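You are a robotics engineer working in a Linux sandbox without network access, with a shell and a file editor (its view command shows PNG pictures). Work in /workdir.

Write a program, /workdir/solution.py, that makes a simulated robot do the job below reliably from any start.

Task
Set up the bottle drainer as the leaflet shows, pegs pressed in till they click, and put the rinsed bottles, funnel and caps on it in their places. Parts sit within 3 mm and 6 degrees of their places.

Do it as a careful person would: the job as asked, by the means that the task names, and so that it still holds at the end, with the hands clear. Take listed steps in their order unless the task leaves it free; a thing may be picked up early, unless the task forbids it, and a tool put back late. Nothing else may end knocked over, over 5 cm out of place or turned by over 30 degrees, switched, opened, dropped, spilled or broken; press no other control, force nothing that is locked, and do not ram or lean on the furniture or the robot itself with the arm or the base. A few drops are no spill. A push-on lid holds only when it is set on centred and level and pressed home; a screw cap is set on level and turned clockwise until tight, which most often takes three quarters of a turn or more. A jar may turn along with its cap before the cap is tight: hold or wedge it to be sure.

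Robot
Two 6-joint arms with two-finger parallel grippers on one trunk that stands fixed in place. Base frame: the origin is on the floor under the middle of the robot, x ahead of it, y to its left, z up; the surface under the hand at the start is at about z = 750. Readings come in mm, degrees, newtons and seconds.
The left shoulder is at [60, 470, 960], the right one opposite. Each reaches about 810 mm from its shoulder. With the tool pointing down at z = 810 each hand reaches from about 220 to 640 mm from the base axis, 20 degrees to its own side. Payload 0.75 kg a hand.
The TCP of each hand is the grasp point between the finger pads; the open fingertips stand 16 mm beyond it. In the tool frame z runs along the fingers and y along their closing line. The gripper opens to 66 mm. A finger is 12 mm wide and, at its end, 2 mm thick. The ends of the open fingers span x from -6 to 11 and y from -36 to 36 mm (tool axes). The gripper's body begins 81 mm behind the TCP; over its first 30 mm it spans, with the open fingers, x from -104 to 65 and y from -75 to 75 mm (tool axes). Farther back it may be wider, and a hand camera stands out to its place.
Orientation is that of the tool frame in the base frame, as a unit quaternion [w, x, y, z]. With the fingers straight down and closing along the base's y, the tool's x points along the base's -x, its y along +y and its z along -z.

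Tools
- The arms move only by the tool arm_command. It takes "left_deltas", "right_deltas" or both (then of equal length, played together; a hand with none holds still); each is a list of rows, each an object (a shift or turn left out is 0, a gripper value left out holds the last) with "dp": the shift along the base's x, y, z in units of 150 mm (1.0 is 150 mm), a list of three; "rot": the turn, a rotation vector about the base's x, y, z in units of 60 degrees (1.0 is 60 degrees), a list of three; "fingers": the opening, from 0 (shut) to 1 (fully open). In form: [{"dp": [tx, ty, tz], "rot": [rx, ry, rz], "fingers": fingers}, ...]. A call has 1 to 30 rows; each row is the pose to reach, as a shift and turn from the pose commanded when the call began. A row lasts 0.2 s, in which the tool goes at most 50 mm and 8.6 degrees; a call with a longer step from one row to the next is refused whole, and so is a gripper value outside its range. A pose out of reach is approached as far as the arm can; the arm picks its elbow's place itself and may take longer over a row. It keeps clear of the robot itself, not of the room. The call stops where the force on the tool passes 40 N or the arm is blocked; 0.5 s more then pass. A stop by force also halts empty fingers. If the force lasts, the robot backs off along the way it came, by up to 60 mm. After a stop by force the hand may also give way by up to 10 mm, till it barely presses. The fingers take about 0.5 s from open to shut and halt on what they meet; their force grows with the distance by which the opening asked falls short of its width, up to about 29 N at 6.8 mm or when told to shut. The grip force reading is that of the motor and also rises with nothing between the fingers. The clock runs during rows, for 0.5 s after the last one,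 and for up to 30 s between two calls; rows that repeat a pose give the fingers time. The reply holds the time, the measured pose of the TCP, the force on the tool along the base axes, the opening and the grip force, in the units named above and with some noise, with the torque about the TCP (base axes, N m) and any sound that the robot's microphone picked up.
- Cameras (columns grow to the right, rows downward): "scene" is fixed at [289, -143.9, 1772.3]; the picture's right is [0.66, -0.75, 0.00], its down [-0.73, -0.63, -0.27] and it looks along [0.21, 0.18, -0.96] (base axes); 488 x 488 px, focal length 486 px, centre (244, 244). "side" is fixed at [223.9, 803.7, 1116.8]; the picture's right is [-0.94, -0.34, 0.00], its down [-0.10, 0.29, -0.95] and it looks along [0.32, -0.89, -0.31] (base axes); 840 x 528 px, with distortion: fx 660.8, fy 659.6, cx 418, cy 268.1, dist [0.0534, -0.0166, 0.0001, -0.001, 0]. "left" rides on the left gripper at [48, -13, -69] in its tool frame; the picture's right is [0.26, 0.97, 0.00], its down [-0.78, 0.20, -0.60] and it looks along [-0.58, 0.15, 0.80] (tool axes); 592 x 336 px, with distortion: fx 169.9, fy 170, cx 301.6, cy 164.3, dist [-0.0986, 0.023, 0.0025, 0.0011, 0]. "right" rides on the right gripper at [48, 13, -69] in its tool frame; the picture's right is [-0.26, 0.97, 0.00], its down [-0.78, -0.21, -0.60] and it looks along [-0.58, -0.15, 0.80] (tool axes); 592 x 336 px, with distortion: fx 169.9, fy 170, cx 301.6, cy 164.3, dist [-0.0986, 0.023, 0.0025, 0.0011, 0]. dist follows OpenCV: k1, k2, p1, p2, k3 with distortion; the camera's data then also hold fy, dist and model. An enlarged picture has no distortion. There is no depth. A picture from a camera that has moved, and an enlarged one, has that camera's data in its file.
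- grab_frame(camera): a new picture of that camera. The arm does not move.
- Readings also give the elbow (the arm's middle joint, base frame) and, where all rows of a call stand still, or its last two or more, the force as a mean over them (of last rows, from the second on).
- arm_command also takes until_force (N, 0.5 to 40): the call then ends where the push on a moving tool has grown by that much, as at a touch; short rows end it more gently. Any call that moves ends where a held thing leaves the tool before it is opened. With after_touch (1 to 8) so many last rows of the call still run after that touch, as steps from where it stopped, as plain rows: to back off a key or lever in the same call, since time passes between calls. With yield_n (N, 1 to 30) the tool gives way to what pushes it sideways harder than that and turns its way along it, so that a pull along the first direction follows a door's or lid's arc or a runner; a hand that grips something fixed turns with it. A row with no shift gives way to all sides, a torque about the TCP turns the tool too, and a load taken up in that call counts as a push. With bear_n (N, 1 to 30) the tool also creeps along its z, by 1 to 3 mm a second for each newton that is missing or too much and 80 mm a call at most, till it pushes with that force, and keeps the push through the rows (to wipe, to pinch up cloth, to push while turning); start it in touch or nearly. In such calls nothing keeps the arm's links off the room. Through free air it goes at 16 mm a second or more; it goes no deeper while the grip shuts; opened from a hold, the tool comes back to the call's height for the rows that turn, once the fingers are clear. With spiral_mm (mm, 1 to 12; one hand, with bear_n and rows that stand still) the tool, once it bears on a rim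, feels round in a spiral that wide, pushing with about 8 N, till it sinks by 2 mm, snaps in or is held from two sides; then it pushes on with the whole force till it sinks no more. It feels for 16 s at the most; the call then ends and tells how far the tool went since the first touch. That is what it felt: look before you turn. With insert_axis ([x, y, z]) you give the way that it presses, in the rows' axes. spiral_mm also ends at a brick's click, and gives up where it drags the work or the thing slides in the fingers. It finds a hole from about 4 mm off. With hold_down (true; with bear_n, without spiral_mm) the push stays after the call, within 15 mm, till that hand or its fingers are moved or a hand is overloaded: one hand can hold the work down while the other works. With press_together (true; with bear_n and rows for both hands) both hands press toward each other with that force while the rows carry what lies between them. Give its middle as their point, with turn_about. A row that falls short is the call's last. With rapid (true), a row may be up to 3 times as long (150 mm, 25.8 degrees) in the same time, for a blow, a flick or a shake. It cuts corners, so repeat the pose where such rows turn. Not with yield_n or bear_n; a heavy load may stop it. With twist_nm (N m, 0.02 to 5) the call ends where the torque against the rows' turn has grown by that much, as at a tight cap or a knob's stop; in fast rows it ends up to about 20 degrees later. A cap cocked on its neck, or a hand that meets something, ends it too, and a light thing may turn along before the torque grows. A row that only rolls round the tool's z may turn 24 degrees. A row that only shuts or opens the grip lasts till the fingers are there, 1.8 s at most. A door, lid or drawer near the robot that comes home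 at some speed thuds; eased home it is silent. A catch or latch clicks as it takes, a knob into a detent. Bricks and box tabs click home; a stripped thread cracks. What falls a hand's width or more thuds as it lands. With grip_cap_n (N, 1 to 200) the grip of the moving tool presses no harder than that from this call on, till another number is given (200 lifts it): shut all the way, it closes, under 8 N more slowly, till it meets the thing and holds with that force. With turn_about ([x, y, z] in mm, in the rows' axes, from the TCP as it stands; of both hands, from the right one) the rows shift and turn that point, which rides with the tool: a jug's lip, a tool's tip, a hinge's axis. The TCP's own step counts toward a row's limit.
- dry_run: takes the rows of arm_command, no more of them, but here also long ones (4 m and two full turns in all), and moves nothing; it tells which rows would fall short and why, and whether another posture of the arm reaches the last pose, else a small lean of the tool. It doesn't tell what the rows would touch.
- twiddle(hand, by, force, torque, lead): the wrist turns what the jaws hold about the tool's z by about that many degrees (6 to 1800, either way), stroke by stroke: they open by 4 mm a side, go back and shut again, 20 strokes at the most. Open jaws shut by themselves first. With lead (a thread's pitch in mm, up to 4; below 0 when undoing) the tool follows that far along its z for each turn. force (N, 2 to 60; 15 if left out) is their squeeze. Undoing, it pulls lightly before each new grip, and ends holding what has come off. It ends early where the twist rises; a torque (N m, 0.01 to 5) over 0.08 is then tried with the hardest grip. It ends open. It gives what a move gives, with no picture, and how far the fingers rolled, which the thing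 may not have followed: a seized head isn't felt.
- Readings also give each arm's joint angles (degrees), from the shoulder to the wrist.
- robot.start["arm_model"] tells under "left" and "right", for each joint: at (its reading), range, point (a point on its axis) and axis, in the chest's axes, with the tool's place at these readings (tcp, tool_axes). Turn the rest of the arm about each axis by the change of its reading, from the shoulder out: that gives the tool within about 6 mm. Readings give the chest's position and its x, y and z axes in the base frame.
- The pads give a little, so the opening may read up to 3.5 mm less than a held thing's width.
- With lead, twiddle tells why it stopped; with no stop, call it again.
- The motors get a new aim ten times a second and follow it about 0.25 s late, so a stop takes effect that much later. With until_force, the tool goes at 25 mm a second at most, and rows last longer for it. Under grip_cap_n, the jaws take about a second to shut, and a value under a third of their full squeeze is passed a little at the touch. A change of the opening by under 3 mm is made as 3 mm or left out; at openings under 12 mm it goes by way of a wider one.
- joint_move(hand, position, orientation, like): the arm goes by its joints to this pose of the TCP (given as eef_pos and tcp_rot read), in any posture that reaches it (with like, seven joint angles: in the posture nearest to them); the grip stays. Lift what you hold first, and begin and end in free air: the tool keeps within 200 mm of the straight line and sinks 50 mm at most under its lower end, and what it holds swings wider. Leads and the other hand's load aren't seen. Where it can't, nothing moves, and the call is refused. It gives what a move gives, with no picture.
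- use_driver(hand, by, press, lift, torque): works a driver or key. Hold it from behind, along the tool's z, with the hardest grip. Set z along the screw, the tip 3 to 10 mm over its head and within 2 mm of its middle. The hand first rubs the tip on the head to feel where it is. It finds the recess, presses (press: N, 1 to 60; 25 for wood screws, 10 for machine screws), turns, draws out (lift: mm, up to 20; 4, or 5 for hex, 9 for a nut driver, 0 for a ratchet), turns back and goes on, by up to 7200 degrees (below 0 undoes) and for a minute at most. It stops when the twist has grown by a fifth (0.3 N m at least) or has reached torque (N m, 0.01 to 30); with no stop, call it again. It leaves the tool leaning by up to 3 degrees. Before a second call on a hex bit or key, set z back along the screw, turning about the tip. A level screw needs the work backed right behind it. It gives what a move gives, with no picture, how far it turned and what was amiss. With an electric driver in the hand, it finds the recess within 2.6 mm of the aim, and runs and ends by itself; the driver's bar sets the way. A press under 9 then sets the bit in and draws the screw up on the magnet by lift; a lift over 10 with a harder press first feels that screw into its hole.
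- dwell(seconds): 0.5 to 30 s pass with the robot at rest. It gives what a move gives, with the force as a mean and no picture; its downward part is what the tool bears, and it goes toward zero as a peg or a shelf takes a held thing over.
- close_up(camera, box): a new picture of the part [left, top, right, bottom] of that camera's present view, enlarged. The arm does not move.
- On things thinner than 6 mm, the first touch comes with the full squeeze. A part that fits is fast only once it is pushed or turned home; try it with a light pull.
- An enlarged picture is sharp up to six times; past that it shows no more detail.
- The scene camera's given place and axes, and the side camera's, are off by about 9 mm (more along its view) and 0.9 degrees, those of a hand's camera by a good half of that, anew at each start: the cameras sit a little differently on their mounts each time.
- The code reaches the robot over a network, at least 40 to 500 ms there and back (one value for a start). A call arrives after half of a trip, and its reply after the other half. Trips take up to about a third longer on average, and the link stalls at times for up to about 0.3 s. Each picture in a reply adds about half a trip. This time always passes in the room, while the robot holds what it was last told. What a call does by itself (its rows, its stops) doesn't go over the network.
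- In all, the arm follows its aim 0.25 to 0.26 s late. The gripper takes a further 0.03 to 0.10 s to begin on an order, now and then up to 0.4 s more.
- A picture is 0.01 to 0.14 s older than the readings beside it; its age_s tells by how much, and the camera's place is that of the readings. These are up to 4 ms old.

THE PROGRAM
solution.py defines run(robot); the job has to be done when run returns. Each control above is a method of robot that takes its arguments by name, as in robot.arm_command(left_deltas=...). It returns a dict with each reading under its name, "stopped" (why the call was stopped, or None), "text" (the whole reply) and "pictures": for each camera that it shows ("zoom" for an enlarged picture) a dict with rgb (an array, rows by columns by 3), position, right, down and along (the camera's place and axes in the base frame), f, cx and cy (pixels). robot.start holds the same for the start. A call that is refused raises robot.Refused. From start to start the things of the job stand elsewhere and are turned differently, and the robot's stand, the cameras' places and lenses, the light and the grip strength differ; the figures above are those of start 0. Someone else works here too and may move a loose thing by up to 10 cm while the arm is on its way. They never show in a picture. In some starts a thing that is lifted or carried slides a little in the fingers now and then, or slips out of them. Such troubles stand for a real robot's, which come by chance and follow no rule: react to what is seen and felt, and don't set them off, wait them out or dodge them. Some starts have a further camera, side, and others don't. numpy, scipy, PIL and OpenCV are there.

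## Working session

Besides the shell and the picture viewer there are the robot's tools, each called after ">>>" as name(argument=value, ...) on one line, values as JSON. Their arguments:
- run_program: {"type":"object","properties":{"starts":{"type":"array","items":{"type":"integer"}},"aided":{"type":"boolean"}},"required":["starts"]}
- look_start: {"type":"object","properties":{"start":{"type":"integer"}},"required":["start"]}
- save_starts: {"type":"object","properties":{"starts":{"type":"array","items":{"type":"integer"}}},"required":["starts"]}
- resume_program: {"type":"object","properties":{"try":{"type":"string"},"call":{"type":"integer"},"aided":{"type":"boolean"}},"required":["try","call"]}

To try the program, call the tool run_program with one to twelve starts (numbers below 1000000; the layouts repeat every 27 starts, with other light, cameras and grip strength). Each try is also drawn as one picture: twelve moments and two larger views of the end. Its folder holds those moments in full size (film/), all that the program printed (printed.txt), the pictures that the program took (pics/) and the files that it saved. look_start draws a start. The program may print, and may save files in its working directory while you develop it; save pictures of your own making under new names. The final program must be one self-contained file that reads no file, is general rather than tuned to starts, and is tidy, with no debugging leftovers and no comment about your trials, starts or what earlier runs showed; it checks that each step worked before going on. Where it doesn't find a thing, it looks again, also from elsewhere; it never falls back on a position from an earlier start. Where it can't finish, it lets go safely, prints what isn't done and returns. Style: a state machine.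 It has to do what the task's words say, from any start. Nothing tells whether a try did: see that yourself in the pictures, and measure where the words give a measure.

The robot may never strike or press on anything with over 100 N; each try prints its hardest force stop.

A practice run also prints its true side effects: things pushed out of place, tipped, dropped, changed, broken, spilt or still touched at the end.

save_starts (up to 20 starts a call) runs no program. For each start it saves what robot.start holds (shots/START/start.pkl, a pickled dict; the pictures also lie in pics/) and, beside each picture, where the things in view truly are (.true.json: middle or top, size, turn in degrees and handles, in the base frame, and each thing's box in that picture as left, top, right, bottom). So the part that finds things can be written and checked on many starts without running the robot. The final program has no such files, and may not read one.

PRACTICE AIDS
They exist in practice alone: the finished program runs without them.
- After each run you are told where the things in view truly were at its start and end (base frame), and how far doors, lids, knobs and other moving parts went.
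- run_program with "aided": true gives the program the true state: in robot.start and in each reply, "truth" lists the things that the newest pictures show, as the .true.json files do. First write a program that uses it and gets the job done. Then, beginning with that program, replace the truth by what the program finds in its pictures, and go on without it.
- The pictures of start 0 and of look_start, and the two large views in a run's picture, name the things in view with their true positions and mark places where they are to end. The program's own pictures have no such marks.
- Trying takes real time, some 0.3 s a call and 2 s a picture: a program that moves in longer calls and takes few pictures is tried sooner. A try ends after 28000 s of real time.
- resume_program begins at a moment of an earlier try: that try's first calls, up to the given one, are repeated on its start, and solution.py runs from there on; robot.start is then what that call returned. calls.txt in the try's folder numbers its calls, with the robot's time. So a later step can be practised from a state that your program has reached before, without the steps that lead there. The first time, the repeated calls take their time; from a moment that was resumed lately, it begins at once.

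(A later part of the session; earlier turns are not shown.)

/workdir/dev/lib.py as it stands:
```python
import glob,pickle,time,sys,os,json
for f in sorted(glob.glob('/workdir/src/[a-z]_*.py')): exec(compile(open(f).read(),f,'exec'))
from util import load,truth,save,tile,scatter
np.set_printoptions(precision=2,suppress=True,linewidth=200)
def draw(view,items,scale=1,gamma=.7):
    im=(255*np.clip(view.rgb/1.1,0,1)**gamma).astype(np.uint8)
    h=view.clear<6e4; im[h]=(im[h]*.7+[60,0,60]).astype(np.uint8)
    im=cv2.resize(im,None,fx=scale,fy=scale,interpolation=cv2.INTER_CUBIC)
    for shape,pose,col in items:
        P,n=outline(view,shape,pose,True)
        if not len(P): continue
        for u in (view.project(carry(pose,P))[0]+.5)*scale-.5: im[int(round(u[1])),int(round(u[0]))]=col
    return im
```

```bash
cd /workdir/dev; grep -n "DRAINER" ../runs/021_start71/trace.txt | head -32 | cut -c1-170; echo; grep -n "DRAINER\|errors" ../runs/021_start65/trace.txt | sed -n 1,20p | cut -c1-270; sed -n '/^def fit_errors/,/^def /p;/^def telling_postures/,/^def /p;/^def lookouts/,/^def /p' ../src/e_plan.py ../src/f_eyes.py ../src/c_vision.py
```

```text
3:[5 9]     fit#0 DRAINER white ['scene'] sup 1.00/568 [-3.  -0.9 12.8  0.6 -0.3  1.1]
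4:[5 9]     fit#1 DRAINER white ['scene'] sup 1.00/568 [-3.  -0.9 12.8  0.7 -0.3 -2.9]
5:[5 9]     fit#2 DRAINER white ['scene'] sup 1.00/568 [-0.1 -0.9 12.8  0.6 -0.3  5.1]
6:[6 9]     fit#3 DRAINER white ['scene'] sup 1.00/568 [ 0.2  0.1 -0.3  0.1 -0.   0. ]
70:[11 16]     fit#65 DRAINER white ['right'] sup 1.00/521 [ 1.1  5.5 -4.3 -1.9  1.5  0.3]
71:[11 16]     fit#66 DRAINER white ['right'] sup 1.00/521 [ 1.1  2.7 -4.3 -1.9  1.4 -3.7]
72:[11 16]     fit#67 DRAINER white ['right'] sup 1.00/521 [ 3.9  5.5 -4.3 -1.8  1.5  4.3]
73:[11 16]     fit#68 DRAINER white ['right'] sup 0.24/568 [  1.8 -15.7  17.7  -7.1  -3.2  -1.1]
74:[13 21]     fit#69 DRAINER white ['right'] sup 0.56/529 [ 8.6 -1.9  1.6  0.8  3.5  0.9]
75:[13 21]     fit#70 DRAINER white ['right'] sup 0.55/530 [ 9.6 -4.3 -0.1  1.2  2.9  4.7]
76:[13 21]     fit#71 DRAINER white ['right'] sup 0.57/529 [ 3.2 -1.9  1.5  0.7  3.6 -3.1]
77:[13 21]     fit#72 DRAINER white ['right'] sup 0.58/529 [-4.2  3.2  1.5  0.8  3.5  2.3]
78:[16 29]     fit#73 DRAINER white ['right'] sup 1.00/568 [ 0.9 -3.7  4.9  0.2  0.1  0.2]
79:[16 29]     fit#74 DRAINER white ['right'] sup 1.00/568 [ 0.9 -0.9  4.9  0.2  0.1 -3.8]
80:[16 29]     fit#75 DRAINER white ['right'] sup 1.00/568 [ 0.9 -0.9  4.9  0.2  0.1  4.2]
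81:[16 29]     fit#76 DRAINER white ['right'] sup 1.00/568 [-3.7  9.9  4.9  0.2  0.1  1.6]
82:[18 32]     fit#77 DRAINER white ['right'] sup 1.00/568 [ 1.7  1.8 -0.4 -0.1  0.2 -0.1]
83:[18 32]     fit#78 DRAINER white ['right'] sup 1.00/568 [ 7.4  1.8 -0.4 -0.1  0.2 -4.1]
84:[18 32]     fit#79 DRAINER white ['right'] sup 1.00/568 [ 4.5  1.8 -0.4 -0.1  0.2  3.9]
85:[18 32]     fit#80 DRAINER white ['right'] sup 1.00/568 [-5.3  8.  -0.4 -0.1  0.2  1.7]
86:[21 42]     fit#81 DRAINER white ['right'] sup 1.00/533 [-0.1  0.2  2.   0.1  0.1  0.1]
87:[21 42]     fit#82 DRAINER white ['right'] sup 1.00/533 [ 5.6 -2.6  2.   0.1  0.   4.1]
88:[21 42]     fit#83 DRAINER white ['right'] sup 1.00/533 [ 5.6 -2.6  2.   0.1  0.1 -3.9]
89:[21 42]     fit#84 DRAINER white ['right'] sup 1.00/533 [-5.4 12.   2.   0.1  0.1  2. ]
90:[23 47]     fit#85 DRAINER white ['right'] sup 0.99/551 [ 2.7  1.9 -0.2  0.1  0.3  0.2]
91:[23 47]     fit#86 DRAINER white ['right'] sup 0.99/551 [ 2.7  1.9 -0.2  0.1  0.3 -3.8]
92:[23 47]     fit#87 DRAINER white ['right'] sup 0.99/551 [ 5.5  1.9 -0.2  0.1  0.3  4.2]
93:[23 47]     fit#88 DRAINER white ['right'] sup 0.99/551 [-4.2 10.9 -0.2  0.1  0.3  2. ]
94:[26 57]     fit#89 DRAINER white ['left'] sup 0.40/555 [ 0.2 -1.2 10.9 -3.1  5.2 -0.5]
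95:[26 57]     fit#90 DRAINER white ['left'] sup 0.24/548 [ -0.9 -11.8 -16.8  -3.6   4.5  -4.3]
96:[26 57]     fit#91 DRAINER white ['left'] sup 0.29/546 [15.2  8.3 17.   6.  11.   0.1]
97:[26 57]     fit#92 DRAINER white ['left'] sup 0.39/555 [-6.7 -7.  10.9 -2.8  5.4  5.5]

3:[5 10]     fit#0 DRAINER white ['scene'] sup 1.00/568 [-1.8 -1.4  7.6 -0.2 -0.2 -0. ]
4:[5 10]     fit#1 DRAINER white ['scene'] sup 1.00/568 [-1.8 -1.4  7.6 -0.2 -0.2 -4. ]
5:[5 10]     fit#2 DRAINER white ['scene'] sup 1.00/568 [-1.8 -1.4  7.6 -0.2 -0.2  4. ]
6:[6 10]     fit#3 DRAINER white ['scene'] sup 1.00/568 [ 0.   0.  -0.5  0.  -0.2  0. ]
70:[11 19]     fit#65 DRAINER white ['right'] sup 1.00/568 [ 1.2  4.3 -5.3 -0.8  1.2  0.7]
71:[11 19]     fit#66 DRAINER white ['right'] sup 1.00/568 [ 1.2  4.3 -5.3 -0.8  1.2 -3.3]
72:[11 19]     fit#67 DRAINER white ['right'] sup 1.00/568 [ 1.2  4.3 -5.3 -0.7  1.3  4.7]
73:[11 19]     fit#68 DRAINER white ['right'] sup 0.61/568 [ -6.3   3.2 -14.5   1.5   2.5   1.9]
74:[13 24]     fit#69 DRAINER white ['right'] sup 1.00/531 [-4.6  1.7  4.2 -0.1 -0.2 -0.8]
75:[13 24]     fit#70 DRAINER white ['right'] sup 1.00/531 [-1.8 -1.1  4.2 -0.1 -0.2  3.2]
76:[13 24]     fit#71 DRAINER white ['right'] sup 1.00/531 [-1.8  1.7  4.2 -0.1 -0.2 -4.8]
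77:[13 24]     fit#72 DRAINER white ['right'] sup 1.00/531 [ 6.5  1.4  4.2 -0.1 -0.2 -0.5]
78:[16 32]     fit#73 DRAINER white ['right'] sup 1.00/568 [ 0.8  2.2 -0.6 -0.5 -0.   0.1]
79:[16 32]     fit#74 DRAINER white ['right'] sup 1.00/568 [ 0.8  2.2 -0.6 -0.5 -0.1 -3.9]
80:[16 32]     fit#75 DRAINER white ['right'] sup 1.00/568 [ 0.8  2.2 -0.6 -0.5 -0.   4.1]
81:[16 32]     fit#76 DRAINER white ['right'] sup 1.00/568 [ 1.5  4.5 -0.6 -0.5 -0.   0.1]
82:[18 37]     fit#77 DRAINER white ['right'] sup 1.00/552 [ 0.6 -0.9  0.1 -0.3 -0.1 -0.3]
83:[18 37]     fit#78 DRAINER white ['right'] sup 1.00/552 [ 0.6 -0.9  0.1 -0.3 -0.1  3.7]
84:[18 37]     fit#79 DRAINER white ['right'] sup 1.00/552 [ 3.5  2.   0.1 -0.2 -0.1 -4.3]
85:[18 37]     fit#80 DRAINER white ['right'] sup 1.00/552 [ 1.9  4.9  0.1 -0.3 -0.1 -0.1]
def lookouts(room, arm, target, distances, lowest):
    """Postures in which a hand's camera sees a point past the fingers, and the lines of sight."""
    attitudes = aimed(*grid(np.arange(-180, 180, 20), np.arange(0, 91, 15), np.arange(-180, 180, 30)).T)
    sight = attitudes[:, :3, :3] @ LINE_OF_SIGHT
    steep = -sight[:, Z] > np.sin(np.radians(lowest))
    attitudes, sight = attitudes[steep], sight[steep]
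    eyes = np.concatenate([shift(target - far * sight) @ attitudes for far in distances])
    q, sight = arm.joints(eyes @ shift(-at(arm.mount))), np.tile(sight, (len(distances), 1))
    good = strain(q) < 1.2
    good[good] = clearances(room.solids(), arm.balls(q[good], OPEN)[:, ::2]).min(-1) > 38
    return q[good], sight[good]


def in_sight(arm, q, points):
def telling_postures(arm, q, deck, count):
    """Those among some postures whose pictures of the deck tell most about an arm's errors."""
    loose_errors = ARM_FREEDOM * np.r_[np.ones(12), 10, 10, 1, 1, 1]
    seen = np.array([inv(arm.camera(q, arm.errors + step)) @ deck for step in .01 * np.diag(loose_errors)])
    slopes = np.moveaxis(untwist(inv(inv(arm.camera(q)) @ deck) @ seen), 0, -1) / .01
    news = np.einsum('nia,nib,i->nab', slopes, slopes, np.array([.4, .4, .6, .15, .15, .08]) ** -2.)
    known, chosen, last = np.eye(len(loose_errors)), [], arm.q
    for _ in range(count):
        gain = np.linalg.slogdet(known + news)[1] - np.abs(q - last).max(1) / 150
        known, last = known + news[gain.argmax()], q[gain.argmax()]
        chosen.append(last)
    ordered = [arm.q]
    while chosen:
        ordered.append(chosen.pop(int(np.argmin([np.abs(p - ordered[-1]).max() for p in chosen]))))
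    return ordered[1:]


def fit_errors(arms, sightings, deck):
def fit_errors(arms, sightings, deck):
    """Fits the arms' errors and the deck's pose to the deck as their cameras saw it."""
    def unpack(values):
        errors = dict(zip(arms, values[3:].reshape(len(arms), -1) * ARM_FREEDOM))
        return errors, deck @ twist([20 * values[0], 20 * values[1], 0, 0, 0, 2 * values[2]])

    def misses(values):
        errors, pose = unpack(values)
        return np.concatenate([values] + [weight @ untwist(inv(arm.camera(q, errors[arm]) @ seen) @ pose)
                                          for arm, q, seen, weight in sightings])
    start = np.concatenate([np.zeros(3)] + [arm.errors / ARM_FREEDOM for arm in arms])
    result = least_squares(misses, start, loss='soft_l1', f_scale=2, max_nfev=25, xtol=1e-4)
    errors, pose = unpack(result.x)
    for arm in arms:
        arm.errors = errors[arm]
    return pose, np.abs(result.fun[len(start):].reshape(-1, 6)).max(1)


# ---------------------------------------------------------------- looking

RESTING = [8, 8, .8, .4, .4, 5]         # how far a guess may be off: along and about x, y and z
LEANING = [8, 8, 5, 6, 6, 6]
UNMOVED = [2, 2, 2, 3, 3, 3]
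STEADY = [1, .7, 1, .7, 1, 1]
IN_HAND = [4, 1, 4, 1.5, 5, 3]
SLIPPED = [8, 1, 8, 3, 8, 5]
SEATED = [3, 3, 2, 3, 3, 5]
LEANING_ONLY = [.2, .2, .2, 2, 2, .1]
SUNK = {'peg': 1.3, 'rail': 0}          # up to what height over its floor a thing's contour does not show
SURE = .65                              # the support of a fit that has found its thing
ARMS_APART = 2, .6                      # by how much the two arms may disagree, in mm and degrees
FLAT = [3, 3, .5, .03, .03, 1]          # the deck in the scene camera, in the idle hand's and in the working hand's
ASKEW = [3, 3, 1.5, .3, .3, 1]
CLOSE_BY = [2, 2, 1.5, .25, .25, .3]
WORKPLACE = (480, -50), (190, 200)      # the middle and half size of where the drainer may stand
REGIONS = {'left': ((-260, 160), (90, 480)), 'middle': ((-260, 160), (-200, 200)), 'right': ((-270, 140), (-480, -90))}


class Eyes:
    """Takes pictures and finds things in them."""

    def __init__(self, robot, arms, room):
        self.robot, self.arms, self.room = robot, {arm.name: arm for arm in arms}, room
        self.scene = camera_pose(robot.start['pictures']['scene'])
        self.white = {camera: np.array([212., 212., 192.]) for camera in ('scene', 'left', 'right')}

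    def look(self, camera, points, whole=False):
        """A view of some points, enlarged as far as they allow; the arms are masked out."""
        pose = self.scene if camera == 'scene' else self.arms[camera].camera()
        first = self.robot.start['pictures'][camera]
        size, local = np.array(first['rgb'].shape[1::-1]), carry(inv(pose), points)
        local[:, Z] = np.maximum(local[:, Z], np.abs(local[:, :2]).max(1) / 2)
        pixels = cv2.projectPoints(local, np.zeros(3), np.zeros(3), lens(first), first.get('dist'))[0][:, 0]
        low, high = np.clip(pixels.min(0) - 8, 0, size), np.clip(pixels.max(0) + 8, 0, size)
        half = size * max(((high - low) / size).max(), 1 / 6) / 2
        if whole or half[X] > .42 * size[X]:
            picture = self.robot.grab_frame(camera=camera)['pictures'][camera]
        else:
            middle = np.clip((low + high) / 2, half + .01, size - half - .01)
            picture = self.robot.close_up(camera=camera, box=[*middle - half, *middle + half])['pictures']['zoom']
        view = View(picture, pose, self.white[camera])
        view.camera = camera
        view.hide_balls(np.concatenate([arm.balls(load=False) + [0, 0, 0, 1.5 if arm.name == camera else 4]
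                                        for arm in self.arms.values()]))
        return view

    def without_clutter(self, view, thing=None, point=None, deck=None):
        """The view with the other things masked out, or those that may cover a thing at a point or blend with it."""
        cover = np.zeros(view.clear.shape, np.uint8)
        for other in self.room.things:
            pose = self.room.pose(other, deck)
            if pose is not None and (thing is None or other not in (thing, thing.base)):
                middle = carry(pose, [other.shape.middle])[0]
                if (point is None or other.colour == thing.colour
                        or norm(middle - at(view.pose)) < norm(point - at(view.pose))):
                    cover |= view.silhouette(other.shape, pose)
        return view.masked(cover, 5)

    def fit(self, views, thing, guess, spread, reach=6.0):
        """Fits a thing; where a hand holds it, spread is along that tool's axes."""
        middle, about, squeeze = carry(guess, [thing.shape.middle])[0], None, np.eye(4)
        for arm in self.arms.values():
            if arm.held is thing:
                about, squeeze = arm.tool(), arm.squeeze(thing.shape, guess)
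        views = [self.without_clutter(view, thing, middle) for view in views]
        floor = self.room.floor(middle) + SUNK[thing.shape.kind] if thing.shape.kind in SUNK else 0
        return Fit(views, thing.shape, thing.colour, guess, spread, about, reach, squeeze, floor)

    def best_fit(self, views, thing, starts):
        """Fits a thing from one start after the other, till a fit is beyond doubt; near the first is likelier."""
        def merit(fit):
            return fit.support * ramp(fit.seen, 0, 40) - .15 * ramp(thing.shape.apart(fit.pose, starts[0][0]), 1, 6)
        fits = []
        for start in starts:
            if not fits or max(map(merit, fits)) < .85:
                fits.append(self.fit(views, thing, *start))
        return max(fits, key=merit)

    def fit_loose(self, views, thing, guess, spread=RESTING):
        nearby = [(shift(offset) @ guess, spread, 3.5) for offset in grid([0, -6, 6], [0, -6, 6], [0])]
        return self.best_fit(views, thing, [(guess, np.minimum(spread, UNMOVED), 3), (guess, spread, 6)] + nearby
                             + [(guess, LEANING, 9)])

    def fit_seated(self, views, thing):
        """Fits a thing on the drainer; a peg that is home can only lean."""
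        pose = self.room.pose(thing)
        if thing.clicked:
            views = [self.without_clutter(view, thing, at(pose)) for view in views]
            return Fit(views, thing.shape, thing.colour, pose, LEANING_ONLY, pose, 4, floor=DECK + SUNK['peg'])
        return self.fit_loose(views, thing, pose, SEATED)

    def fit_held(self, views, arm, spread=IN_HAND):
        """Fits what a hand holds, also where it has swung or slid between the fingers."""
        swung = [(arm.tool() @ spin(Y, swing) @ arm.grip, SLIPPED, 13) for swing in (0, 10, -10, 22, -22, 36, -36)]
        return self.best_fit(views, arm.held, [(arm.load(), spread, 1 + spread[X]), (arm.load(), IN_HAND, 3)] + swung)

    def fit_deck(self, view, guess, spread, reach):
        return Fit([self.without_clutter(view, deck=guess)], DRAINER, 'white', guess, spread, guess, reach)

    def search_deck(self, view, middle, half, turns, spread):
        """Finds the drainer in a view from a rough idea of where it is."""
        hits = spot(view, DRAINER, 'white', shift(0, 0, DECK) @ spin(Z, turns), middle, half)
        if not any(thing.seat is not None for thing in self.room.things):
            self.white[view.camera] = whiteness(view, hits[0][1])
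            view.rgb = (view.raw / self.white[view.camera]).astype(np.float32)
        guesses = [pose for _, pose in hits[:3]] + ([] if self.room.deck is None else [self.room.deck])
        return max((self.fit_deck(view, pose, spread, 12) for pose in guesses), key=lambda fit: fit.support)

    def find_drainer(self, camera):
        """Whether a camera finds the drainer; the scene camera's first sight of it also levels that camera."""
        room, first = self.room, self.room.deck is None
        middle, half = WORKPLACE if first else (room.centre - [45, 0], (75, 130))
        view = self.look(camera, grid([240, 740], [-340, 250], [TABLE]))
        tilted = first or camera != 'scene'
        free = np.array([1, 1, tilted, tilted, tilted, 1]) + .03
        turns = np.arange(-24, 25, 4) + (0 if first else yaw(room.deck))
        fit = self.search_deck(view, middle, half, turns, free * [15, 15, 12, 1, 1, 4])
        fit = self.fit_deck(self.look(camera, around(DRAINER, fit.pose, 15)), fit.pose, free * [5, 5, 9, 1, 1, 2], 4)
        if fit.support < .75 or fit.seen < 80:
            return False
        room.deck = level(fit.pose, DECK)
        if first:
            room.centre = at(room.deck)[:2]
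            self.scene = room.deck @ inv(fit.pose) @ self.scene if camera == 'scene' else self.scene
        return True

    def bounds(self, name):
        return np.array(REGIONS[name], float) + self.room.centre[:, None]

    def region(self, name, camera='scene'):
        """A view of a part of the table, with its middle and half size."""
        limits = self.bounds(name)
        return self.look(camera, grid(*limits, [TABLE, TABLE + 60])), limits.mean(1), np.ptp(limits, axis=1) / 2 - 20

    def find_tray(self, region, shape, colour):
        view, middle, half = region
        hits = spot(view, shape, colour, shift(0, 0, TRAY_RIM) @ spin(Z, np.arange(-12, 13, 3)), middle, half)
        fits = [Fit([view], shape, colour, pose, [8, 8, 2, .4, .4, 6], reach=5) for _, pose in hits[:3]]
        pose = max(fits, key=lambda fit: fit.support).pose
        self.room.add_tray(shape, pose)
        return pose

    def search(self, regions, thing, fallen, enough):
        """The pose of a thing in some regions, on a spot where nothing known lies; None if it is not there."""
        shape, fits = thing.shape, []
        for view, middle, half in regions:
            rests = shift(0, 0, TRAY) @ attitudes(shape, fallen)
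            hits = spot(self.without_clutter(view), shape, thing.colour, rests, middle, half, 3)
            for score, pose in hits[:12 if fallen else 6]:
                centre = carry(pose, [shape.middle])
                seen = view.back(view.project(centre)[0], centre[0, Z] + self.room.floor(centre[0]) - TRAY)
                if score > .15:
                    fits.append(self.fit([view], thing, shift((seen - centre)[0]) @ pose, RESTING, reach=5))
        fits = [fit for fit in fits if fit.seen > 40 and fit.support > enough]
        return max(fits, key=lambda fit: fit.support).pose if fits else None

    def find_trays(self, regions):
        """Puts the trays and the pegs' holder in the room; gives the poses of the parts tray and the holder."""
        self.room.trays = []
        self.find_tray(regions['left'], BOTTLE_TRAY, 'black')
        tray = self.find_tray(regions['right'], PARTS_TRAY, 'blue')
        holder = level(tray, HOLDER_TOP) @ shift(69, 0, 0)
        holder = level(Fit([regions['right'][0]], HOLDER, 'black', holder, RESTING).pose, HOLDER_TOP)
        self.room.trays += [solid.placed(holder) for solid in HOLDER.solids]
        return tray, holder

    def find_parts(self):
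        """Finds whatever is neither in its place nor in a hand: as it was laid out, or as it has fallen."""
        room, regions = self.room, {name: self.region(name) for name in REGIONS}
        tray, holder = self.find_trays(regions)
        held = [arm.held for arm in self.arms.values()]
        loose_things = [thing for thing in room.things if thing.seat is None and thing not in held]
        for thing in loose_things:
            thing.pose = None if thing.slot is None else holder @ shift(0, thing.slot, 0)
            if thing.tries and thing.pose is None:
                fit = self.fit_loose(regions['middle'][:1], thing, room.deck @ thing.place, SEATED)
                thing.seat = inv(room.deck) @ fit.pose if fit.support > .75 and fit.seen > 30 else None
        for fallen, enough in ((False, .75), (True, .75), (True, .6)):
            for thing in loose_things:
                if room.pose(thing) is None and (fallen or thing.shape.kind != 'peg'):
                    names = regions if fallen else ['right' if thing.shape in (CAP, RAIL) else 'left']
                    thing.pose = self.search([regions[name] for name in names], thing, fallen, enough)
        if not room.backdrop:
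            room.add_backdrop(tray)

    def compare(self, arm, thing, pose):
        """Three cameras' views of a thing near the deck, shifted so that they agree on where the deck is."""
        room, found = self.room, False
        points = np.r_[around(DRAINER, room.deck, 0), around(thing.shape, pose, 5)]
        height = carry(pose, [thing.shape.middle])[0, Z] - DECK
        views = [self.look(camera, points, camera == arm.name) for camera in ('scene', arm.partner.name, arm.name)]
        for view, spread, least in zip(views, (FLAT, ASKEW, CLOSE_BY), (60, 60, 80)):
            fit = self.fit_deck(view.masked(view.silhouette(thing.shape, pose), 15), room.deck, spread, 2 * spread[X])
            own = view.camera == arm.name
            if fit.seen > least and fit.support > .75:
                if not found and (view.camera == 'scene' or norm(at(fit.pose) - at(room.deck)) > 3):
                    room.deck = level(fit.pose, DECK)
                view.pose, found = room.deck @ inv(fit.pose) @ view.pose, True
                view.doubt = (.5, .15) if own else (.5 + .007 * height, .5)
            else:
                view.doubt = (.8, .25) if own else ARMS_APART
        if not found:
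            raise Trouble('the drainer is not where it was')
        return views
# ---------------------------------------------------------------- seeing

def camera_pose(picture):
```

```bash
cd /workdir/src; cat e_plan.py
```

```text
# ---------------------------------------------------------------- planning

def clearances(solids, balls):
    """Each ball's distance from the nearest solid, up to 40 mm."""
    gaps = np.full(balls.shape[:-1], 40.0)
    flat, out = balls.reshape(-1, 4), gaps.reshape(-1)
    for solid in solids if len(flat) else ():
        size = np.abs(solid.pose[:3, :3]) @ solid.half + 40
        near = np.flatnonzero(np.abs(flat[:, Z] - solid.pose[Z, 3]) < size[Z] + flat[:, 3])
        near = near[(np.abs(flat[near, :2] - at(solid.pose)[:2]) < size[:2] + flat[near, 3:]).all(1)]
        out[near] = np.minimum(out[near], solid.distance(flat[near, :3]) - flat[near, 3])
    return gaps


def gap_between(balls, others):
    apart = cdist(balls.reshape(-1, 4)[:, :3], others[:, :3]) - others[:, 3]
    return (apart.min(-1).reshape(balls.shape[:-1]) - balls[..., 3]).min(-1)


def strain(q):
    """A cost of postures that are stretched or near a limit; it soars past one."""
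    room = np.nan_to_num(np.minimum(q - LIMITS[:, 0], LIMITS[:, 1] - q), nan=-9)
    cost = ramp(room, np.array([10, 12, 25, 15, 20, 12]), 0) ** 2 * [1, 1, 2, 1, 1, 1] + 4 * np.maximum(-room, 0)
    return np.where((room > -4).all(-1), cost.sum(-1), np.inf)


def crowding(gaps, least, plenty):
    """A cost of narrow gaps; it soars under the least one."""
    cost = 3 * ramp(gaps, plenty, least) ** 2 + 4 * np.maximum(least - gaps, 0)
    return np.where(gaps > least - 4, cost, np.inf)


def rate(arm, ways, opening, solids):
    """The cost of each row of tool poses, from the arm's strain and the hand's room."""
    q = arm.joints(ways)
    cost = strain(q).max(-1) + np.nan_to_num(np.ptp(q, axis=-2).max(-1) / 60) ** 2
    good = np.isfinite(cost)
    if good.any():
        gaps = clearances(solids, arm.balls(q[good], opening, load=False)).min(-2)
        tips = np.flatnonzero(hand_balls(arm.side, opening)[:, Z] > -10)
        cost[good] += crowding(gaps[:, tips].min(-1), 0, 4) + crowding(np.delete(gaps, tips, -1).min(-1), 2, 14)
    return cost


def grips(shape):
    """Poses of the tool in a thing's frame, with the cost of carrying and of setting the thing so."""
    top, rolls = shape.top, [0, 180]
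    if shape.kind == 'peg':
        ideal, setting = 45, np.r_[grid([38, 50], [35, 45, 52, 60, 68], [0], [4]), grid([44], [60, 68], [0], [12.5])]
        carrying = np.r_[grid([top - 14], [0, 25, 45, 65], rolls, [4]), grid([top - 24], [70, 90, 110], rolls, [12.5])]
    elif shape.kind == 'rail':
        ideal, setting, carrying = 25, grid([24], [0, 15, 25, 35, 45], rolls, [9]), np.zeros((0, 4))
    elif shape.kind == 'cap':
        ideal, setting = 25, grid([12], [0, 15, 25, 35, 42, 48], rolls, [8])
        carrying = np.r_[grid([9], [60, 90], rolls, [6]), grid([5], [140, 160, 180], rolls, [12])]
    elif shape.kind == 'funnel':
        ideal, setting = 30, grid([48, 59], [10, 20, 30, 40, 50, 60, 75], rolls, [7])
        carrying = grid([56], [0, 90], rolls, [7])
    else:
        ideal, setting = 60, grid(top - np.array([14, 26, 45]), [35, 45, 55, 65, 75, 90], rolls, [5])
        carrying = np.r_[grid([36, 48], [70, 90, 110, 125], rolls, [5]), grid([top - 14], [110, 140, 180], rolls, [5])]
    height, tilt, roll, depth = np.r_[setting, carrying].T
    poses = shift(np.outer(height, [0, 0, 1])) @ aimed(FACET if shape.kind == 'bottle' else 0, tilt, roll)
    poses = poses @ shift(np.outer(depth, [0, 0, -1]) - [1.5, 0, 0])
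    body = hand_balls(1, shape.width + 6)
    gaps = clearances(shape.solids, carry_balls(poses, body[body[:, Z] < -50])).min(-1)
    to_carry = crowding(gaps, 2, 8) + (depth > 10) * 1.5
    to_set = np.where(np.arange(len(poses)) < len(setting), ((tilt - ideal) / 40) ** 2 + roll / 360, np.inf)
    fit = gaps > 2
    return poses[fit], to_carry[fit], to_set[fit]


def attitudes(shape, fallen=False):
    """The ways in which a thing rests on a plane: as it was laid out, or as it may lie after a fall."""
    if not fallen:
        rests = [spin(Y, -90) if shape.kind == 'bottle' else np.eye(4)]
    elif shape.kind == 'bottle':
        rests = [spin(Y, -90), spin(X, 180), spin(X, 90)]
    else:
        rests = [spin(Y, tilt) for tilt in {'peg': [92], 'funnel': [0, 108], 'cap': [0, 90], 'rail': [0]}[shape.kind]]
    poses = []
    for rest in rests:
        rest = shift(0, 0, -carry_balls(rest, shape.balls).dot([0, 0, 1, -1]).min()) @ rest
        upright = shape.round and abs(rest[Z, Z]) > .99
        poses.append(spin(Z, np.arange(1 if upright else 30) * 12.0) @ rest)
    return np.concatenate(poses)


def roomy(shape):
    """The opening with which the fingers go around a thing."""
    return min(OPEN, shape.width + (10 if shape.kind == 'cap' else 16))


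def loose(shape):
    """The opening with which the fingers let a thing go."""
    return shape.width + {'cap': 7, 'bottle': 14, 'drainer': 15}.get(shape.kind, 10)


def hover_height(thing):
    """How far above its place a thing is clear of what it goes on or into."""
    if thing.shape.kind in ('bottle', 'funnel'):
        return thing.base.shape.top - thing.place[Z, 3] + 10
    return {'peg': 17.0, 'rail': 14.0, 'cap': 20.0}[thing.shape.kind]


def rail_way(side):
    """Poses of the rail from its place, for the arm on one side.

    The corner farthest from the shoulder dips into the trough first. The rail then slides against the trough's end
    and its side, which square it, and is laid flat.
    """
    out = np.array([1, -side, 1])
    corner = out * [16.8, 109.8, 0]
    x, y, z, roll, pitch = np.transpose([(-3, -3, 13, 8, 1.2), (-3, -3, 3.5, 8, 1.2), (-3, 3, 3.5, 8, 1.2),
                                         (-3, 2.5, 3, 8, 0), (3, 1.5, 3, 8, 0), (2.5, 1.5, 2, 0, 0)])
    return shift(corner + out * np.c_[x, y, z]) @ spin(X, side * pitch) @ spin(Y, roll) @ shift(-corner)


STANDOFF, LIFT, HANDOVER_COST = 45.0, 30.0, 2.5
FACET = 4.7                                    # off its wide axis, a bottle has flats that lie well on the pads
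LINE_OF_SIGHT = np.array([-.15, 0, .989])      # of a hand's camera past the fingers, in the tool frame
SHOULDER_UP = -np.eye(6)[1]
SPOUT_DROPS = (2.0, 12.0, 24.0, 36.0, 48.0)
Move = namedtuple('Move', 'cost arm grip drop', defaults=(0.0,))     # grip: the tool's pose in the thing's frame


def cheapest(moves):
    return min(moves, key=lambda move: move.cost)


class Room:
    """Where things stand, and what the arms can do there."""

    def __init__(self, things):
        self.things, self.deck, self.centre, self.trays, self.backdrop = things, None, None, [], []
        self.furniture = [block((100, 1100), (-900, 900), (600, TABLE)), block((-300, 165), (-700, 700), (600, 835))]

    def pose(self, thing, deck=None):
        return thing.pose if thing.seat is None else (self.deck if deck is None else deck) @ thing.seat

    def move(self, correction):
        self.deck = correction @ self.deck
        self.centre = at(self.deck)[:2]
        for solids in (self.trays, self.backdrop):
            solids[:] = [solid.placed(correction) for solid in solids]
        for thing in self.things:
            thing.pose = None if thing.pose is None else correction @ thing.pose

    def add_tray(self, shape, pose):
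        x, y = shape.corners.max(0)[:2]
        self.trays += [solid.placed(level(pose, 0)) for solid in open_box(x, y, 4, TABLE, TRAY, TRAY_RIM)]

    def add_backdrop(self, tray):
        """The leaflet behind the drainer and the basket behind the parts tray, as near as they may stand."""
        x, y = self.centre
        front = max([tray[X, 3] + 127] + [thing.pose[X, 3] + 28 for thing in self.things
                                          if thing.shape is CAP and thing.pose is not None])
        self.backdrop = [block((0, 60), (-170, 340), (0, 290)).placed(shift(x + 118, y, TABLE) @ spin(Y, 22)),
                         block((front, front + 350), (y - 450, y - 165), (TABLE, TABLE + 85))]

    def stands(self):
        """The trays and the drainer."""
        drainer = [] if self.deck is None else open_box(98, 128, 3, TABLE - DECK, 0, 5)
        return self.trays + [solid.placed(self.deck) for solid in drainer]

    def solids(self, *leaving_out):
        return self.furniture + self.backdrop + self.stands() + [
            solid.placed(self.pose(thing)) for thing in self.things
            if thing not in leaving_out and self.pose(thing) is not None for solid in thing.shape.solids]

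    def floor(self, point):
        """The height of the table, tray or deck under a point."""
        heights = np.array([TABLE, TRAY, DECK])
        probes = np.c_[np.tile(point[:2], (3, 1)), heights - 1.5, np.zeros(3)]
        return heights[clearances(self.stands(), probes) < 0].max(initial=TABLE)

    def allot(self, thing):
        """Gives a place the one of the like loose parts that stands most in the open."""
        alike = [other for other in self.things
                 if other.shape is thing.shape and other.colour == thing.colour and other.seat is None]
        found = [other for other in alike if other.pose is not None]
        if found:
            best = max(found, key=lambda other: other.pose[Y, 3] if thing.shape is CAP else other.slot or -999)
            for key in ('pose', 'slot'):
                vars(thing)[key], vars(best)[key] = vars(best)[key], vars(thing)[key]

    def takes(self, arm, thing, poses, where=None):
        """For each grip, the best way to take a thing from where it is, or from elsewhere; retries differ."""
        poses = thing.shape.turns @ poses[:, None]
        tools = (self.pose(thing) if where is None else where) @ poses
        ways = [tools @ shift(0, 0, -STANDOFF), tools @ shift(0, 0, -18), tools, shift(0, 0, LIFT) @ tools]
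        cost = rate(arm, np.stack(ways, 2), roomy(thing.shape), self.solids(thing))
        cost += np.random.default_rng(thing.tries).random(cost.shape) * np.clip(thing.tries - 1, 0, 2)
        return [Move(row.min(), arm, turned_grips[row.argmin()]) for turned_grips, row in zip(poses, cost)]

    def sets(self, arm, thing, poses):
        """For each grip, the best way to set a thing in its place."""
        poses, solids, moves = thing.shape.turns @ poses[:, None], self.solids(thing), []
        for drop in SPOUT_DROPS if thing.shape is FUNNEL else (0.0,):
            place = shift(0, 0, drop) @ self.deck @ thing.place
            ways = [shift(0, 0, height) @ place @ poses for height in np.linspace(0, hover_height(thing) - drop, 4)]
            ways += [place @ poses @ shift(0, 0, -back) for back in (STANDOFF / 2, STANDOFF)]
            ways += [place @ rail_way(arm.side)[-2] @ poses] if thing.shape is RAIL else []
            cost = rate(arm, np.stack(ways, 2), loose(thing.shape), solids) + drop / 12
            moves.append([Move(row.min(), arm, turned_grips[row.argmin()], drop)
                          for turned_grips, row in zip(poses, cost)])
        return [cheapest(choices) for choices in zip(*moves)]

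    def final_grips(self, arm, thing):
        """The grips with which an arm can set a thing, the best first."""
        poses, to_carry, to_set = grips(thing.shape)
        fit = np.isfinite(to_set)
        moves = [Move(move.cost + cost, arm, pose) for move, pose, cost
                 in zip(self.sets(arm, thing, poses[fit]), poses[fit], (to_carry + to_set)[fit])]
        return sorted((move for move in moves if np.isfinite(move.cost)), key=lambda move: move.cost)

    def fetching(self, arms, thing):
        """The best way to take a thing, and whether it has to change hands then."""
        poses, to_carry, _ = grips(thing.shape)
        finals = {arm: self.final_grips(arm, thing) for arm in arms}
        direct, passed = [Move(np.inf, None, None)], [Move(np.inf, None, None)]
        for arm, moves in finals.items():
            takes = self.takes(arm, thing, np.array([move.grip for move in moves])) if moves else []
            direct += [take._replace(cost=take.cost + move.cost) for take, move in zip(takes, moves)]
        for giver, taker in (arms, arms[::-1]):
            if finals[taker] and finals[taker][0].cost + HANDOVER_COST < cheapest(direct).cost:
                takes = [take._replace(cost=take.cost + cost)
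                         for take, cost in zip(self.takes(giver, thing, poses), to_carry)]
                for take in sorted(takes, key=lambda take: take.cost)[:24]:
                    if take.cost + finals[taker][0].cost + HANDOVER_COST < cheapest(direct + passed).cost:
                        second = (finals[taker] if thing.shape is FUNNEL
                                  else second_grips(thing.shape, take, finals[taker]))[0]
                        passed.append(take._replace(cost=take.cost + HANDOVER_COST + second.cost))
        best = cheapest(direct + passed)
        if not np.isfinite(best.cost):
            raise Trouble(f'no hand can bring the {thing.name} to its place')
        return best, best.cost < cheapest(direct).cost

    def relay(self, thing, first, seconds):
        """Where on the table, in front of the drainer, one hand leaves a thing for the other: the tool's pose."""
        choices = []
        for y in np.arange(-80, 81, 20):
            where = level(self.deck @ shift(-142, y, 0), TABLE)
            if clearances(self.solids(thing)[1:], carry_balls(where, thing.shape.balls)).min() > 10:
                leave = self.takes(first.arm, thing, first.grip[None], where)[0]
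                take = cheapest(self.takes(seconds[0].arm, thing, np.array([move.grip for move in seconds]), where))
                choices.append(Move(leave.cost + take.cost, first.arm, where @ leave.grip))
        if not choices or not np.isfinite(cheapest(choices).cost):
            raise Trouble(f'there is no spot to leave the {thing.name} for the other hand')
        return cheapest(choices).grip

    def aside(self, arm):
        """The tool's pose for laying what it holds on a free spot, as level as the hand can."""
        shape, solids = arm.held.shape, self.solids(arm.held)
        spots = grid(self.centre[X] + np.arange(-150, 61, 21), self.centre[Y] + np.arange(-380, 341, 24), [0])
        spots[:, Z] = [self.floor(spot) for spot in spots]
        spots = spots[spots[:, Z] < DECK]
        rests = np.r_[spin(Z, np.arange(0, 360, 15)) @ attitudes(shape, True)[0], attitudes(shape, True)[::2]]
        rolls = shape.turns[::max(1, len(shape.turns) // 12)]
        turned_tools = (rests[:, None] @ rolls).reshape(-1, 4, 4) @ inv(arm.grip)
        for swing in (0, 15, -15, 35, -35, 60, -60):
            tools = turned_tools @ spin(Y, swing)
            balls = carry_balls(tools @ arm.grip, shape.balls)
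            anchors = np.c_[balls[..., :2].mean(1), (balls[..., Z] - balls[..., 3]).min(1) - 1]
            tools = (shift(spots[:, None] - anchors) @ tools).reshape(-1, 4, 4)
            cost = strain(arm.joints(tools)) + 2 * tools[:, Z, Z] + np.random.default_rng(0).random(len(tools))
            tools = tools[np.argsort(cost)[:1500]]
            balls = carry_balls(shift(0, 0, 12) @ tools @ arm.grip, shape.balls[::3])
            tools = tools[clearances(solids, balls).min(-1) > 11.5][:200]
            ways = np.stack([tools, shift(0, 0, LIFT) @ tools, tools @ shift(0, 0, -STANDOFF)], 1)
            cost = rate(arm, ways, loose(shape), solids) if len(tools) else [np.inf]
            if min(cost) < 6:
                return tools[np.argmin(cost)]
        raise Trouble(f'there is no spot to put the {arm.held.name} down')

    def onward_grips(self, thing, first):
        """The ways in which the other hand can take a thing over and then set it, the best first."""
        return second_grips(thing.shape, first, self.final_grips(first.arm.partner, thing))[:8]

    def meeting(self, thing, first, seconds):
        """Where in the air one hand gives a thing to the other: its pose, and the taker's grip."""
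        middle = shift(-thing.shape.middle)
        attitudes = twist(np.c_[np.zeros((2500, 3)), Rotation.random(2500, 1).as_rotvec(degrees=True)])
        points = grid([270, 340, 410], [-90, 0, 90], [1010, 1080])
        poses = (shift(points)[:, None] @ attitudes @ middle).reshape(-1, 4, 4)
        giving = first.arm.joints(poses @ first.grip)
        cost = strain(giving) + np.abs(giving - first.arm.q).max(-1) / 150 + (poses[:, Z, 3] - 1000) / 200
        poses, cost, solids = poses[np.isfinite(cost)], cost[np.isfinite(cost)], self.solids(thing)
        backs = shift(np.outer([0, STANDOFF, 2 * STANDOFF], [0, 0, -1]))
        for second in seconds:
            ways = [move.arm.joints((poses @ move.grip)[:, None] @ backs) for move in (first, second)]
            total = cost + second.cost + sum(strain(q).max(-1) + np.ptp(q, axis=1).max(-1) / 50 for q in ways)
            for k in np.argsort(total)[:min(60, np.isfinite(total).sum())]:
                hands = [move.arm.balls(q[k], OPEN, load=False) for move, q in zip((first, second), ways)]
                hands.append(carry_balls(poses[k], thing.shape.balls))
                if (min(clearances(solids, balls).min() for balls in hands) > 35
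                        and gap_between(hands[0][0, -9:], hands[1][0, -9:]) > 30):
                    return poses[k], second.grip
        raise Trouble(f'the hands cannot meet to pass the {thing.name}')


def second_grips(shape, first, moves):
    """The ways in which a second hand can grip what the first one holds, the best first."""
    backs = shift(np.outer([0, 20, STANDOFF], [0, 0, -1]))
    holding = carry_balls(first.grip, hand_balls(first.arm.side, shape.width))
    leaving = carry_balls(first.grip @ backs, hand_balls(first.arm.side, loose(shape))).reshape(-1, 4)
    found = []
    for move in moves[:24]:
        poses = shape.turns @ move.grip
        coming = carry_balls(poses[:, None] @ backs, hand_balls(move.arm.side, roomy(shape)))
        gripping = carry_balls(poses, hand_balls(move.arm.side, shape.width))
        gaps = np.minimum(gap_between(coming, holding).min(-1), gap_between(gripping, leaving))
        found += [Move(move.cost + cost, move.arm, pose) for pose, cost in zip(poses, crowding(gaps, 2, 12))]
    return sorted(found, key=lambda move: move.cost)


def ways_over(start, goal):
    """Lists of waypoints that lift the shoulder at either end, the plainest first."""
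    lifts = grid([0, 4, 8, 13, 19, 27], [0, 4, 8, 13, 19, 27])
    for first, last in lifts[np.argsort(lifts.sum(1) + lifts.max(1) / 2)]:
        yield [q + lift * SHOULDER_UP for q, lift in ((start, first), (goal, last)) if lift]


def ways_round(start, goal):
    """Lists of waypoints on which some joints move before the others."""
    chance = np.random.default_rng(0)
    for _ in range(120):
        via = start + chance.integers(2, size=6) * (goal - start) + chance.normal(0, [12, 12, 15, 9, 9, 0])
        yield [start + 8 * SHOULDER_UP] * chance.integers(2) + [np.clip(via + 15 * SHOULDER_UP, *LIMITS.T)]


def route(room, arm, goal, opening=None):
    """Waypoints to some joint angles, and the room to spare on them."""
    solids, others = room.solids(arm.held), arm.partner.balls()

    def spare(waypoints):
        corners = [arm.q] + waypoints + [goal]
        q = np.concatenate([np.linspace(a, b, 2 + int(np.abs(b - a).max() / 2)) for a, b in zip(corners, corners[1:])])
        balls = arm.balls(q, max(arm.opening, opening or 0))
        gaps = clearances(solids, balls).min(-1)
        gaps[::3] = np.minimum(gaps[::3], gap_between(balls[::3, ::3], others[::3]) - 10)
        gone = np.r_[0, np.cumsum(norm(np.diff(at(arm.tool(q)), axis=0)))]
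        needed = np.minimum(25, np.minimum(gaps[0] - 3 + .2 * gone, gaps[-1] - 3 + .2 * (gone[-1] - gone)))
        return (gaps - needed).min() - 50 * (gaps.min() < min(gaps[0], 0) - 3)

    best, most = [], -np.inf
    for ways in (ways_over, ways_round):
        for waypoints in ways(arm.q, goal):
            best, most = max((best, most), (waypoints, spare(waypoints)), key=lambda way: way[1])
            if most >= 0:
                break
        if most > -8 or most < -45 and not arm.partner.held:
            break
    return [q for q in best for _ in range(2)], most


def lookouts(room, arm, target, distances, lowest):
    """Postures in which a hand's camera sees a point past the fingers, and the lines of sight."""
    attitudes = aimed(*grid(np.arange(-180, 180, 20), np.arange(0, 91, 15), np.arange(-180, 180, 30)).T)
    sight = attitudes[:, :3, :3] @ LINE_OF_SIGHT
    steep = -sight[:, Z] > np.sin(np.radians(lowest))
    attitudes, sight = attitudes[steep], sight[steep]
    eyes = np.concatenate([shift(target - far * sight) @ attitudes for far in distances])
    q, sight = arm.joints(eyes @ shift(-at(arm.mount))), np.tile(sight, (len(distances), 1))
    good = strain(q) < 1.2
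    good[good] = clearances(room.solids(), arm.balls(q[good], OPEN)[:, ::2]).min(-1) > 38
    return q[good], sight[good]


def in_sight(arm, q, points):
    """For each posture, the share of some points that a hand's camera has in its picture, clear of the fingers."""
    local = carry(inv(arm.camera(q)), points)
    fingers = carry_balls(inv(arm.mount), hand_balls(arm.side, OPEN))
    fingers = fingers[fingers[:, Z] > 25]
    far = norm(fingers[:, :3])
    cosines = local / norm(local)[..., None] @ (fingers[:, :3] / far[:, None]).T
    hidden = (cosines > np.cos(np.arcsin(fingers[:, 3] / far) + .03)).any(-1)
    return ((np.abs(local[..., :2]) < local[..., Z:] * [1.4, .88]).all(-1) & ~hidden).mean(-1)


def outposts(room, worker, ways, points):
    """Postures, the best first, from which the idle hand sees the points that go with each of a worker's poses."""
    watcher, postures, every = worker.partner, worker.joints(ways), points.reshape(-1, 3)
    target = (at(room.deck) + 2 * every.mean(0)) / 3
    q, sight = lookouts(room, watcher, target, (300, 370, 440), 24)
    toward = target - at(watcher.camera())
    if 250 < norm(toward) < 480:
        q, sight = np.r_[[watcher.q], q], np.r_[[toward / norm(toward)], sight]
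    own, far = every.mean(0) - at(worker.camera(postures[0])), np.abs(q - watcher.q).max(1)
    corners = carry(room.deck, grid([-98, 0, 98], [-128, 0, 128], [0]))
    cost = (strain(q) + 2.5 * (sight @ own / norm(own)) ** 2 + 6 * (sight[:, Z] + .6) ** 2
            + norm(at(watcher.camera(q)) - target) / 200 + np.minimum(far, 8 + far / 10) / 10
            - 8 * in_sight(watcher, q, every) - 3 * in_sight(watcher, q, corners))
    q, cost = q[np.argsort(cost)[:600]], np.sort(cost)[:600]
    hands, lenses, solids = worker.balls(postures, load=False)[:, ::2], at(watcher.camera(q)), room.solids()
    for hand, marks in zip(hands, points):
        lines = marks[:, None] + np.linspace(.08, .6, 14)[:, None] * (lenses[:, None] - marks)[:, :, None]
        lines = np.concatenate([lines, np.zeros(lines.shape[:-1] + (1,))], -1)
        blocked = np.minimum(clearances(solids, lines).min(-1), gap_between(lines, hand)) < 3
        cost += 5 * blocked.mean(1) / len(ways)
    q = q[np.argsort(cost)[:200]]
    return q[gap_between(watcher.balls(q, OPEN)[:, ::2], np.r_[hands.reshape(-1, 4), worker.balls()]) > 45]


def overlooks(room, arm, spot, slant):
    """Postures, the best first, from which a hand's camera sees all round a spot of the table, at some slant."""
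    target = np.r_[spot[:2], DECK + 40]
    q, sight = lookouts(room, arm, target, (280, 340, 400), 30)
    corners = target + grid([-100, 0, 100], [-130, 0, 130], [-40, 90])
    return q[np.argsort(strain(q) + 6 * norm(sight - slant) ** 2 - 8 * in_sight(arm, q, corners))]


def telling_postures(arm, q, deck, count):
    """Those among some postures whose pictures of the deck tell most about an arm's errors."""
    loose_errors = ARM_FREEDOM * np.r_[np.ones(12), 10, 10, 1, 1, 1]
    seen = np.array([inv(arm.camera(q, arm.errors + step)) @ deck for step in .01 * np.diag(loose_errors)])
    slopes = np.moveaxis(untwist(inv(inv(arm.camera(q)) @ deck) @ seen), 0, -1) / .01
    news = np.einsum('nia,nib,i->nab', slopes, slopes, np.array([.4, .4, .6, .15, .15, .08]) ** -2.)
    known, chosen, last = np.eye(len(loose_errors)), [], arm.q
    for _ in range(count):
        gain = np.linalg.slogdet(known + news)[1] - np.abs(q - last).max(1) / 150
        known, last = known + news[gain.argmax()], q[gain.argmax()]
        chosen.append(last)
    ordered = [arm.q]
    while chosen:
        ordered.append(chosen.pop(int(np.argmin([np.abs(p - ordered[-1]).max() for p in chosen]))))
    return ordered[1:]


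def fit_errors(arms, sightings, deck):
    """Fits the arms' errors and the deck's pose to the deck as their cameras saw it."""
    def unpack(values):
        errors = dict(zip(arms, values[3:].reshape(len(arms), -1) * ARM_FREEDOM))
        return errors, deck @ twist([20 * values[0], 20 * values[1], 0, 0, 0, 2 * values[2]])

    def misses(values):
        errors, pose = unpack(values)
        return np.concatenate([values] + [weight @ untwist(inv(arm.camera(q, errors[arm]) @ seen) @ pose)
                                          for arm, q, seen, weight in sightings])
    start = np.concatenate([np.zeros(3)] + [arm.errors / ARM_FREEDOM for arm in arms])
    result = least_squares(misses, start, loss='soft_l1', f_scale=2, max_nfev=25, xtol=1e-4)
    errors, pose = unpack(result.x)
    for arm in arms:
        arm.errors = errors[arm]
    return pose, np.abs(result.fun[len(start):].reshape(-1, 6)).max(1)
```

```bash
cd /workdir/dev; export OMP_NUM_THREADS=1 OPENBLAS_NUM_THREADS=1; grep "DRAINER" ../runs/021_start71/trace.txt | awk -F'[][ ]' '$2>=26 && $2<=73' | grep left | awk 'NR%4==1' | cut -c1-120; echo; grep "DRAINER" ../runs/021_start65/trace.txt | awk -F'[][ ]' '$2>=24 && $2<=73' | grep left | awk 'NR%4==1' | cut -c1-120; grep errors ../runs/021_start65/trace.txt | cut -c1-250; python logv.py 021_start71 f89 f69
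```

```text
[26 57]     fit#89 DRAINER white ['left'] sup 0.40/555 [ 0.2 -1.2 10.9 -3.1  5.2 -0.5]
[28 60]     fit#93 DRAINER white ['left'] sup 0.36/557 [-1.9 -0.5  7.8 -2.8 -0.2 -0.3]
[31 67]     fit#97 DRAINER white ['left'] sup 0.30/423 [ 5.1  4.1 -9.8  2.9  0.6  5.1]
[33 70]     fit#101 DRAINER white ['left'] sup 0.99/554 [  3.2   3.7 -14.7  -3.    4.3   1.7]
[35 74]     fit#105 DRAINER white ['left'] sup 0.60/568 [ 7.6  0.9 -0.5  0.1  3.1  0. ]
[37 79]     fit#109 DRAINER white ['left'] sup 1.00/548 [ 5.6 -8.6 -6.4  0.3  1.1 -0.5]
[62 133]     fit#208 DRAINER white ['left'] sup 0.40/555 [-0.1 -4.4 11.4 -3.1  5.2 -0.7]
[64 136]     fit#212 DRAINER white ['left'] sup 0.40/551 [-4.1 -1.1  9.9 -2.5 -2.1 -0.4]
[67 143]     fit#216 DRAINER white ['left'] sup 0.33/408 [ 13.6  -8.1 -10.4   2.    0.8   0.7]
[69 146]     fit#220 DRAINER white ['left'] sup 0.99/554 [  1.    7.1 -14.6  -3.    4.3   1.6]
[71 150]     fit#224 DRAINER white ['left'] sup 0.60/568 [10.2  0.7 -0.9  0.1  3.1 -0.1]
[73 155]     fit#228 DRAINER white ['left'] sup 0.99/548 [ 5.7 -6.7 -6.3  0.2  1.2 -0.6]

[26 63]     fit#89 DRAINER white ['left'] sup 0.38/568 [-6.3  0.7 11.2  1.4 -4.6  0.1]
[28 66]     fit#93 DRAINER white ['left'] sup 0.29/560 [11.3  1.2  8.2  0.1  6.8 -0.1]
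[31 74]     fit#97 DRAINER white ['left'] sup 0.36/385 [ 6.2  0.8 -0.7  1.3  3.3 -0.1]
[33 78]     fit#101 DRAINER white ['left'] sup 1.00/558 [ 20.    1.4 -26.1   2.1   3.5   7.1]
[35 82]     fit#105 DRAINER white ['left'] sup 0.99/568 [ 0.2  1.  -0.7 -0.   0.1  0.1]
[37 88]     fit#109 DRAINER white ['left'] sup 0.98/551 [-0.9  1.2  2.1 -0.4  0.2 -0.6]
[62 148]     fit#208 DRAINER white ['left'] sup 0.33/568 [ 6.8  6.9 10.5  4.   5.7 -0.5]
[64 152]     fit#212 DRAINER white ['left'] sup 0.36/562 [-0.2  0.  10.3  2.2 -3.9 -0.8]
[67 159]     fit#216 DRAINER white ['left'] sup 0.34/383 [ 6.3  3.1 -0.8  1.2  3.3 -0.1]
[69 163]     fit#220 DRAINER white ['left'] sup 1.00/558 [ 20.1   2.2 -26.4   2.2   3.5   7.3]
[71 168]     fit#224 DRAINER white ['left'] sup 0.99/568 [ 3.  -0.1 -0.1 -0.1  0.  -0. ]
[73 173]     fit#228 DRAINER white ['left'] sup 0.98/551 [-0.9  1.1  4.4 -0.7  0.  -0.7]
[37 88]   errors [ 0.01 -0.32  0.46  0.46 -2.   -0.33  2.97  0.65  0.06  0.09 -0.24 -0.24  0.11  1.59  1.47  0.    0.13] [-0.93 -0.12 -0.    3.92 -0.63 -3.38  1.68 -3.65 -5.34  0.18 -0.26 -0.38 -0.12 -1.6   0.69  0.26  0.21] deck [498.25 -45.72 770.5
[73 173]   errors [ 0.07 -0.42  0.46  0.47 -1.97 -0.36  3.04  0.79 -0.16  0.08 -0.25 -0.25  0.1   1.72  1.   -0.05  0.19] [-0.94 -0.28  0.17  3.96 -0.69 -3.51  1.65 -3.31 -5.8   0.1  -0.24 -0.37 -0.11 -1.73  0.62  0.37  0.17] deck [498.24 -45.72 770.
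[109 258]   errors [ 0.03 -0.33  0.43  0.45 -2.01 -0.34  2.95  0.56 -0.04  0.08 -0.25 -0.25  0.11  1.66  1.58 -0.02  0.19] [-0.93 -0.2   0.16  3.85 -0.61 -3.36  1.81 -3.79 -5.46  0.23 -0.23 -0.36 -0.11 -1.66  0.7   0.23  0.18] deck [498.24 -45.72 770
[145 344]   errors [-0.03 -0.38  0.46  0.44 -1.99 -0.36  2.96  0.9  -0.28  0.1  -0.26 -0.26  0.12  1.61  1.07 -0.02  0.19] [-0.93 -0.13 -0.02  4.02 -0.56 -3.42  2.04 -3.54 -5.36  0.16 -0.2  -0.34 -0.12 -1.61  0.67  0.29  0.28] deck [498.25 -45.72 770
[181 431]   errors [ 0.03 -0.32  0.36  0.43 -1.91 -0.37  2.95  0.75 -0.17  0.07 -0.27 -0.26  0.11  1.59  1.05  0.    0.2 ] [-0.92  0.05  0.08  3.8  -0.76 -3.59  1.56 -4.02 -6.33  0.05 -0.22 -0.35 -0.12 -1.59  1.13  0.31 -0.1 ] deck [500.19 -36.86 770
245 views 1541 fits
```

View /workdir/dev/v/log.png

```text
The path /workdir/dev/v/log.png does not exist. Please provide a valid path.
```

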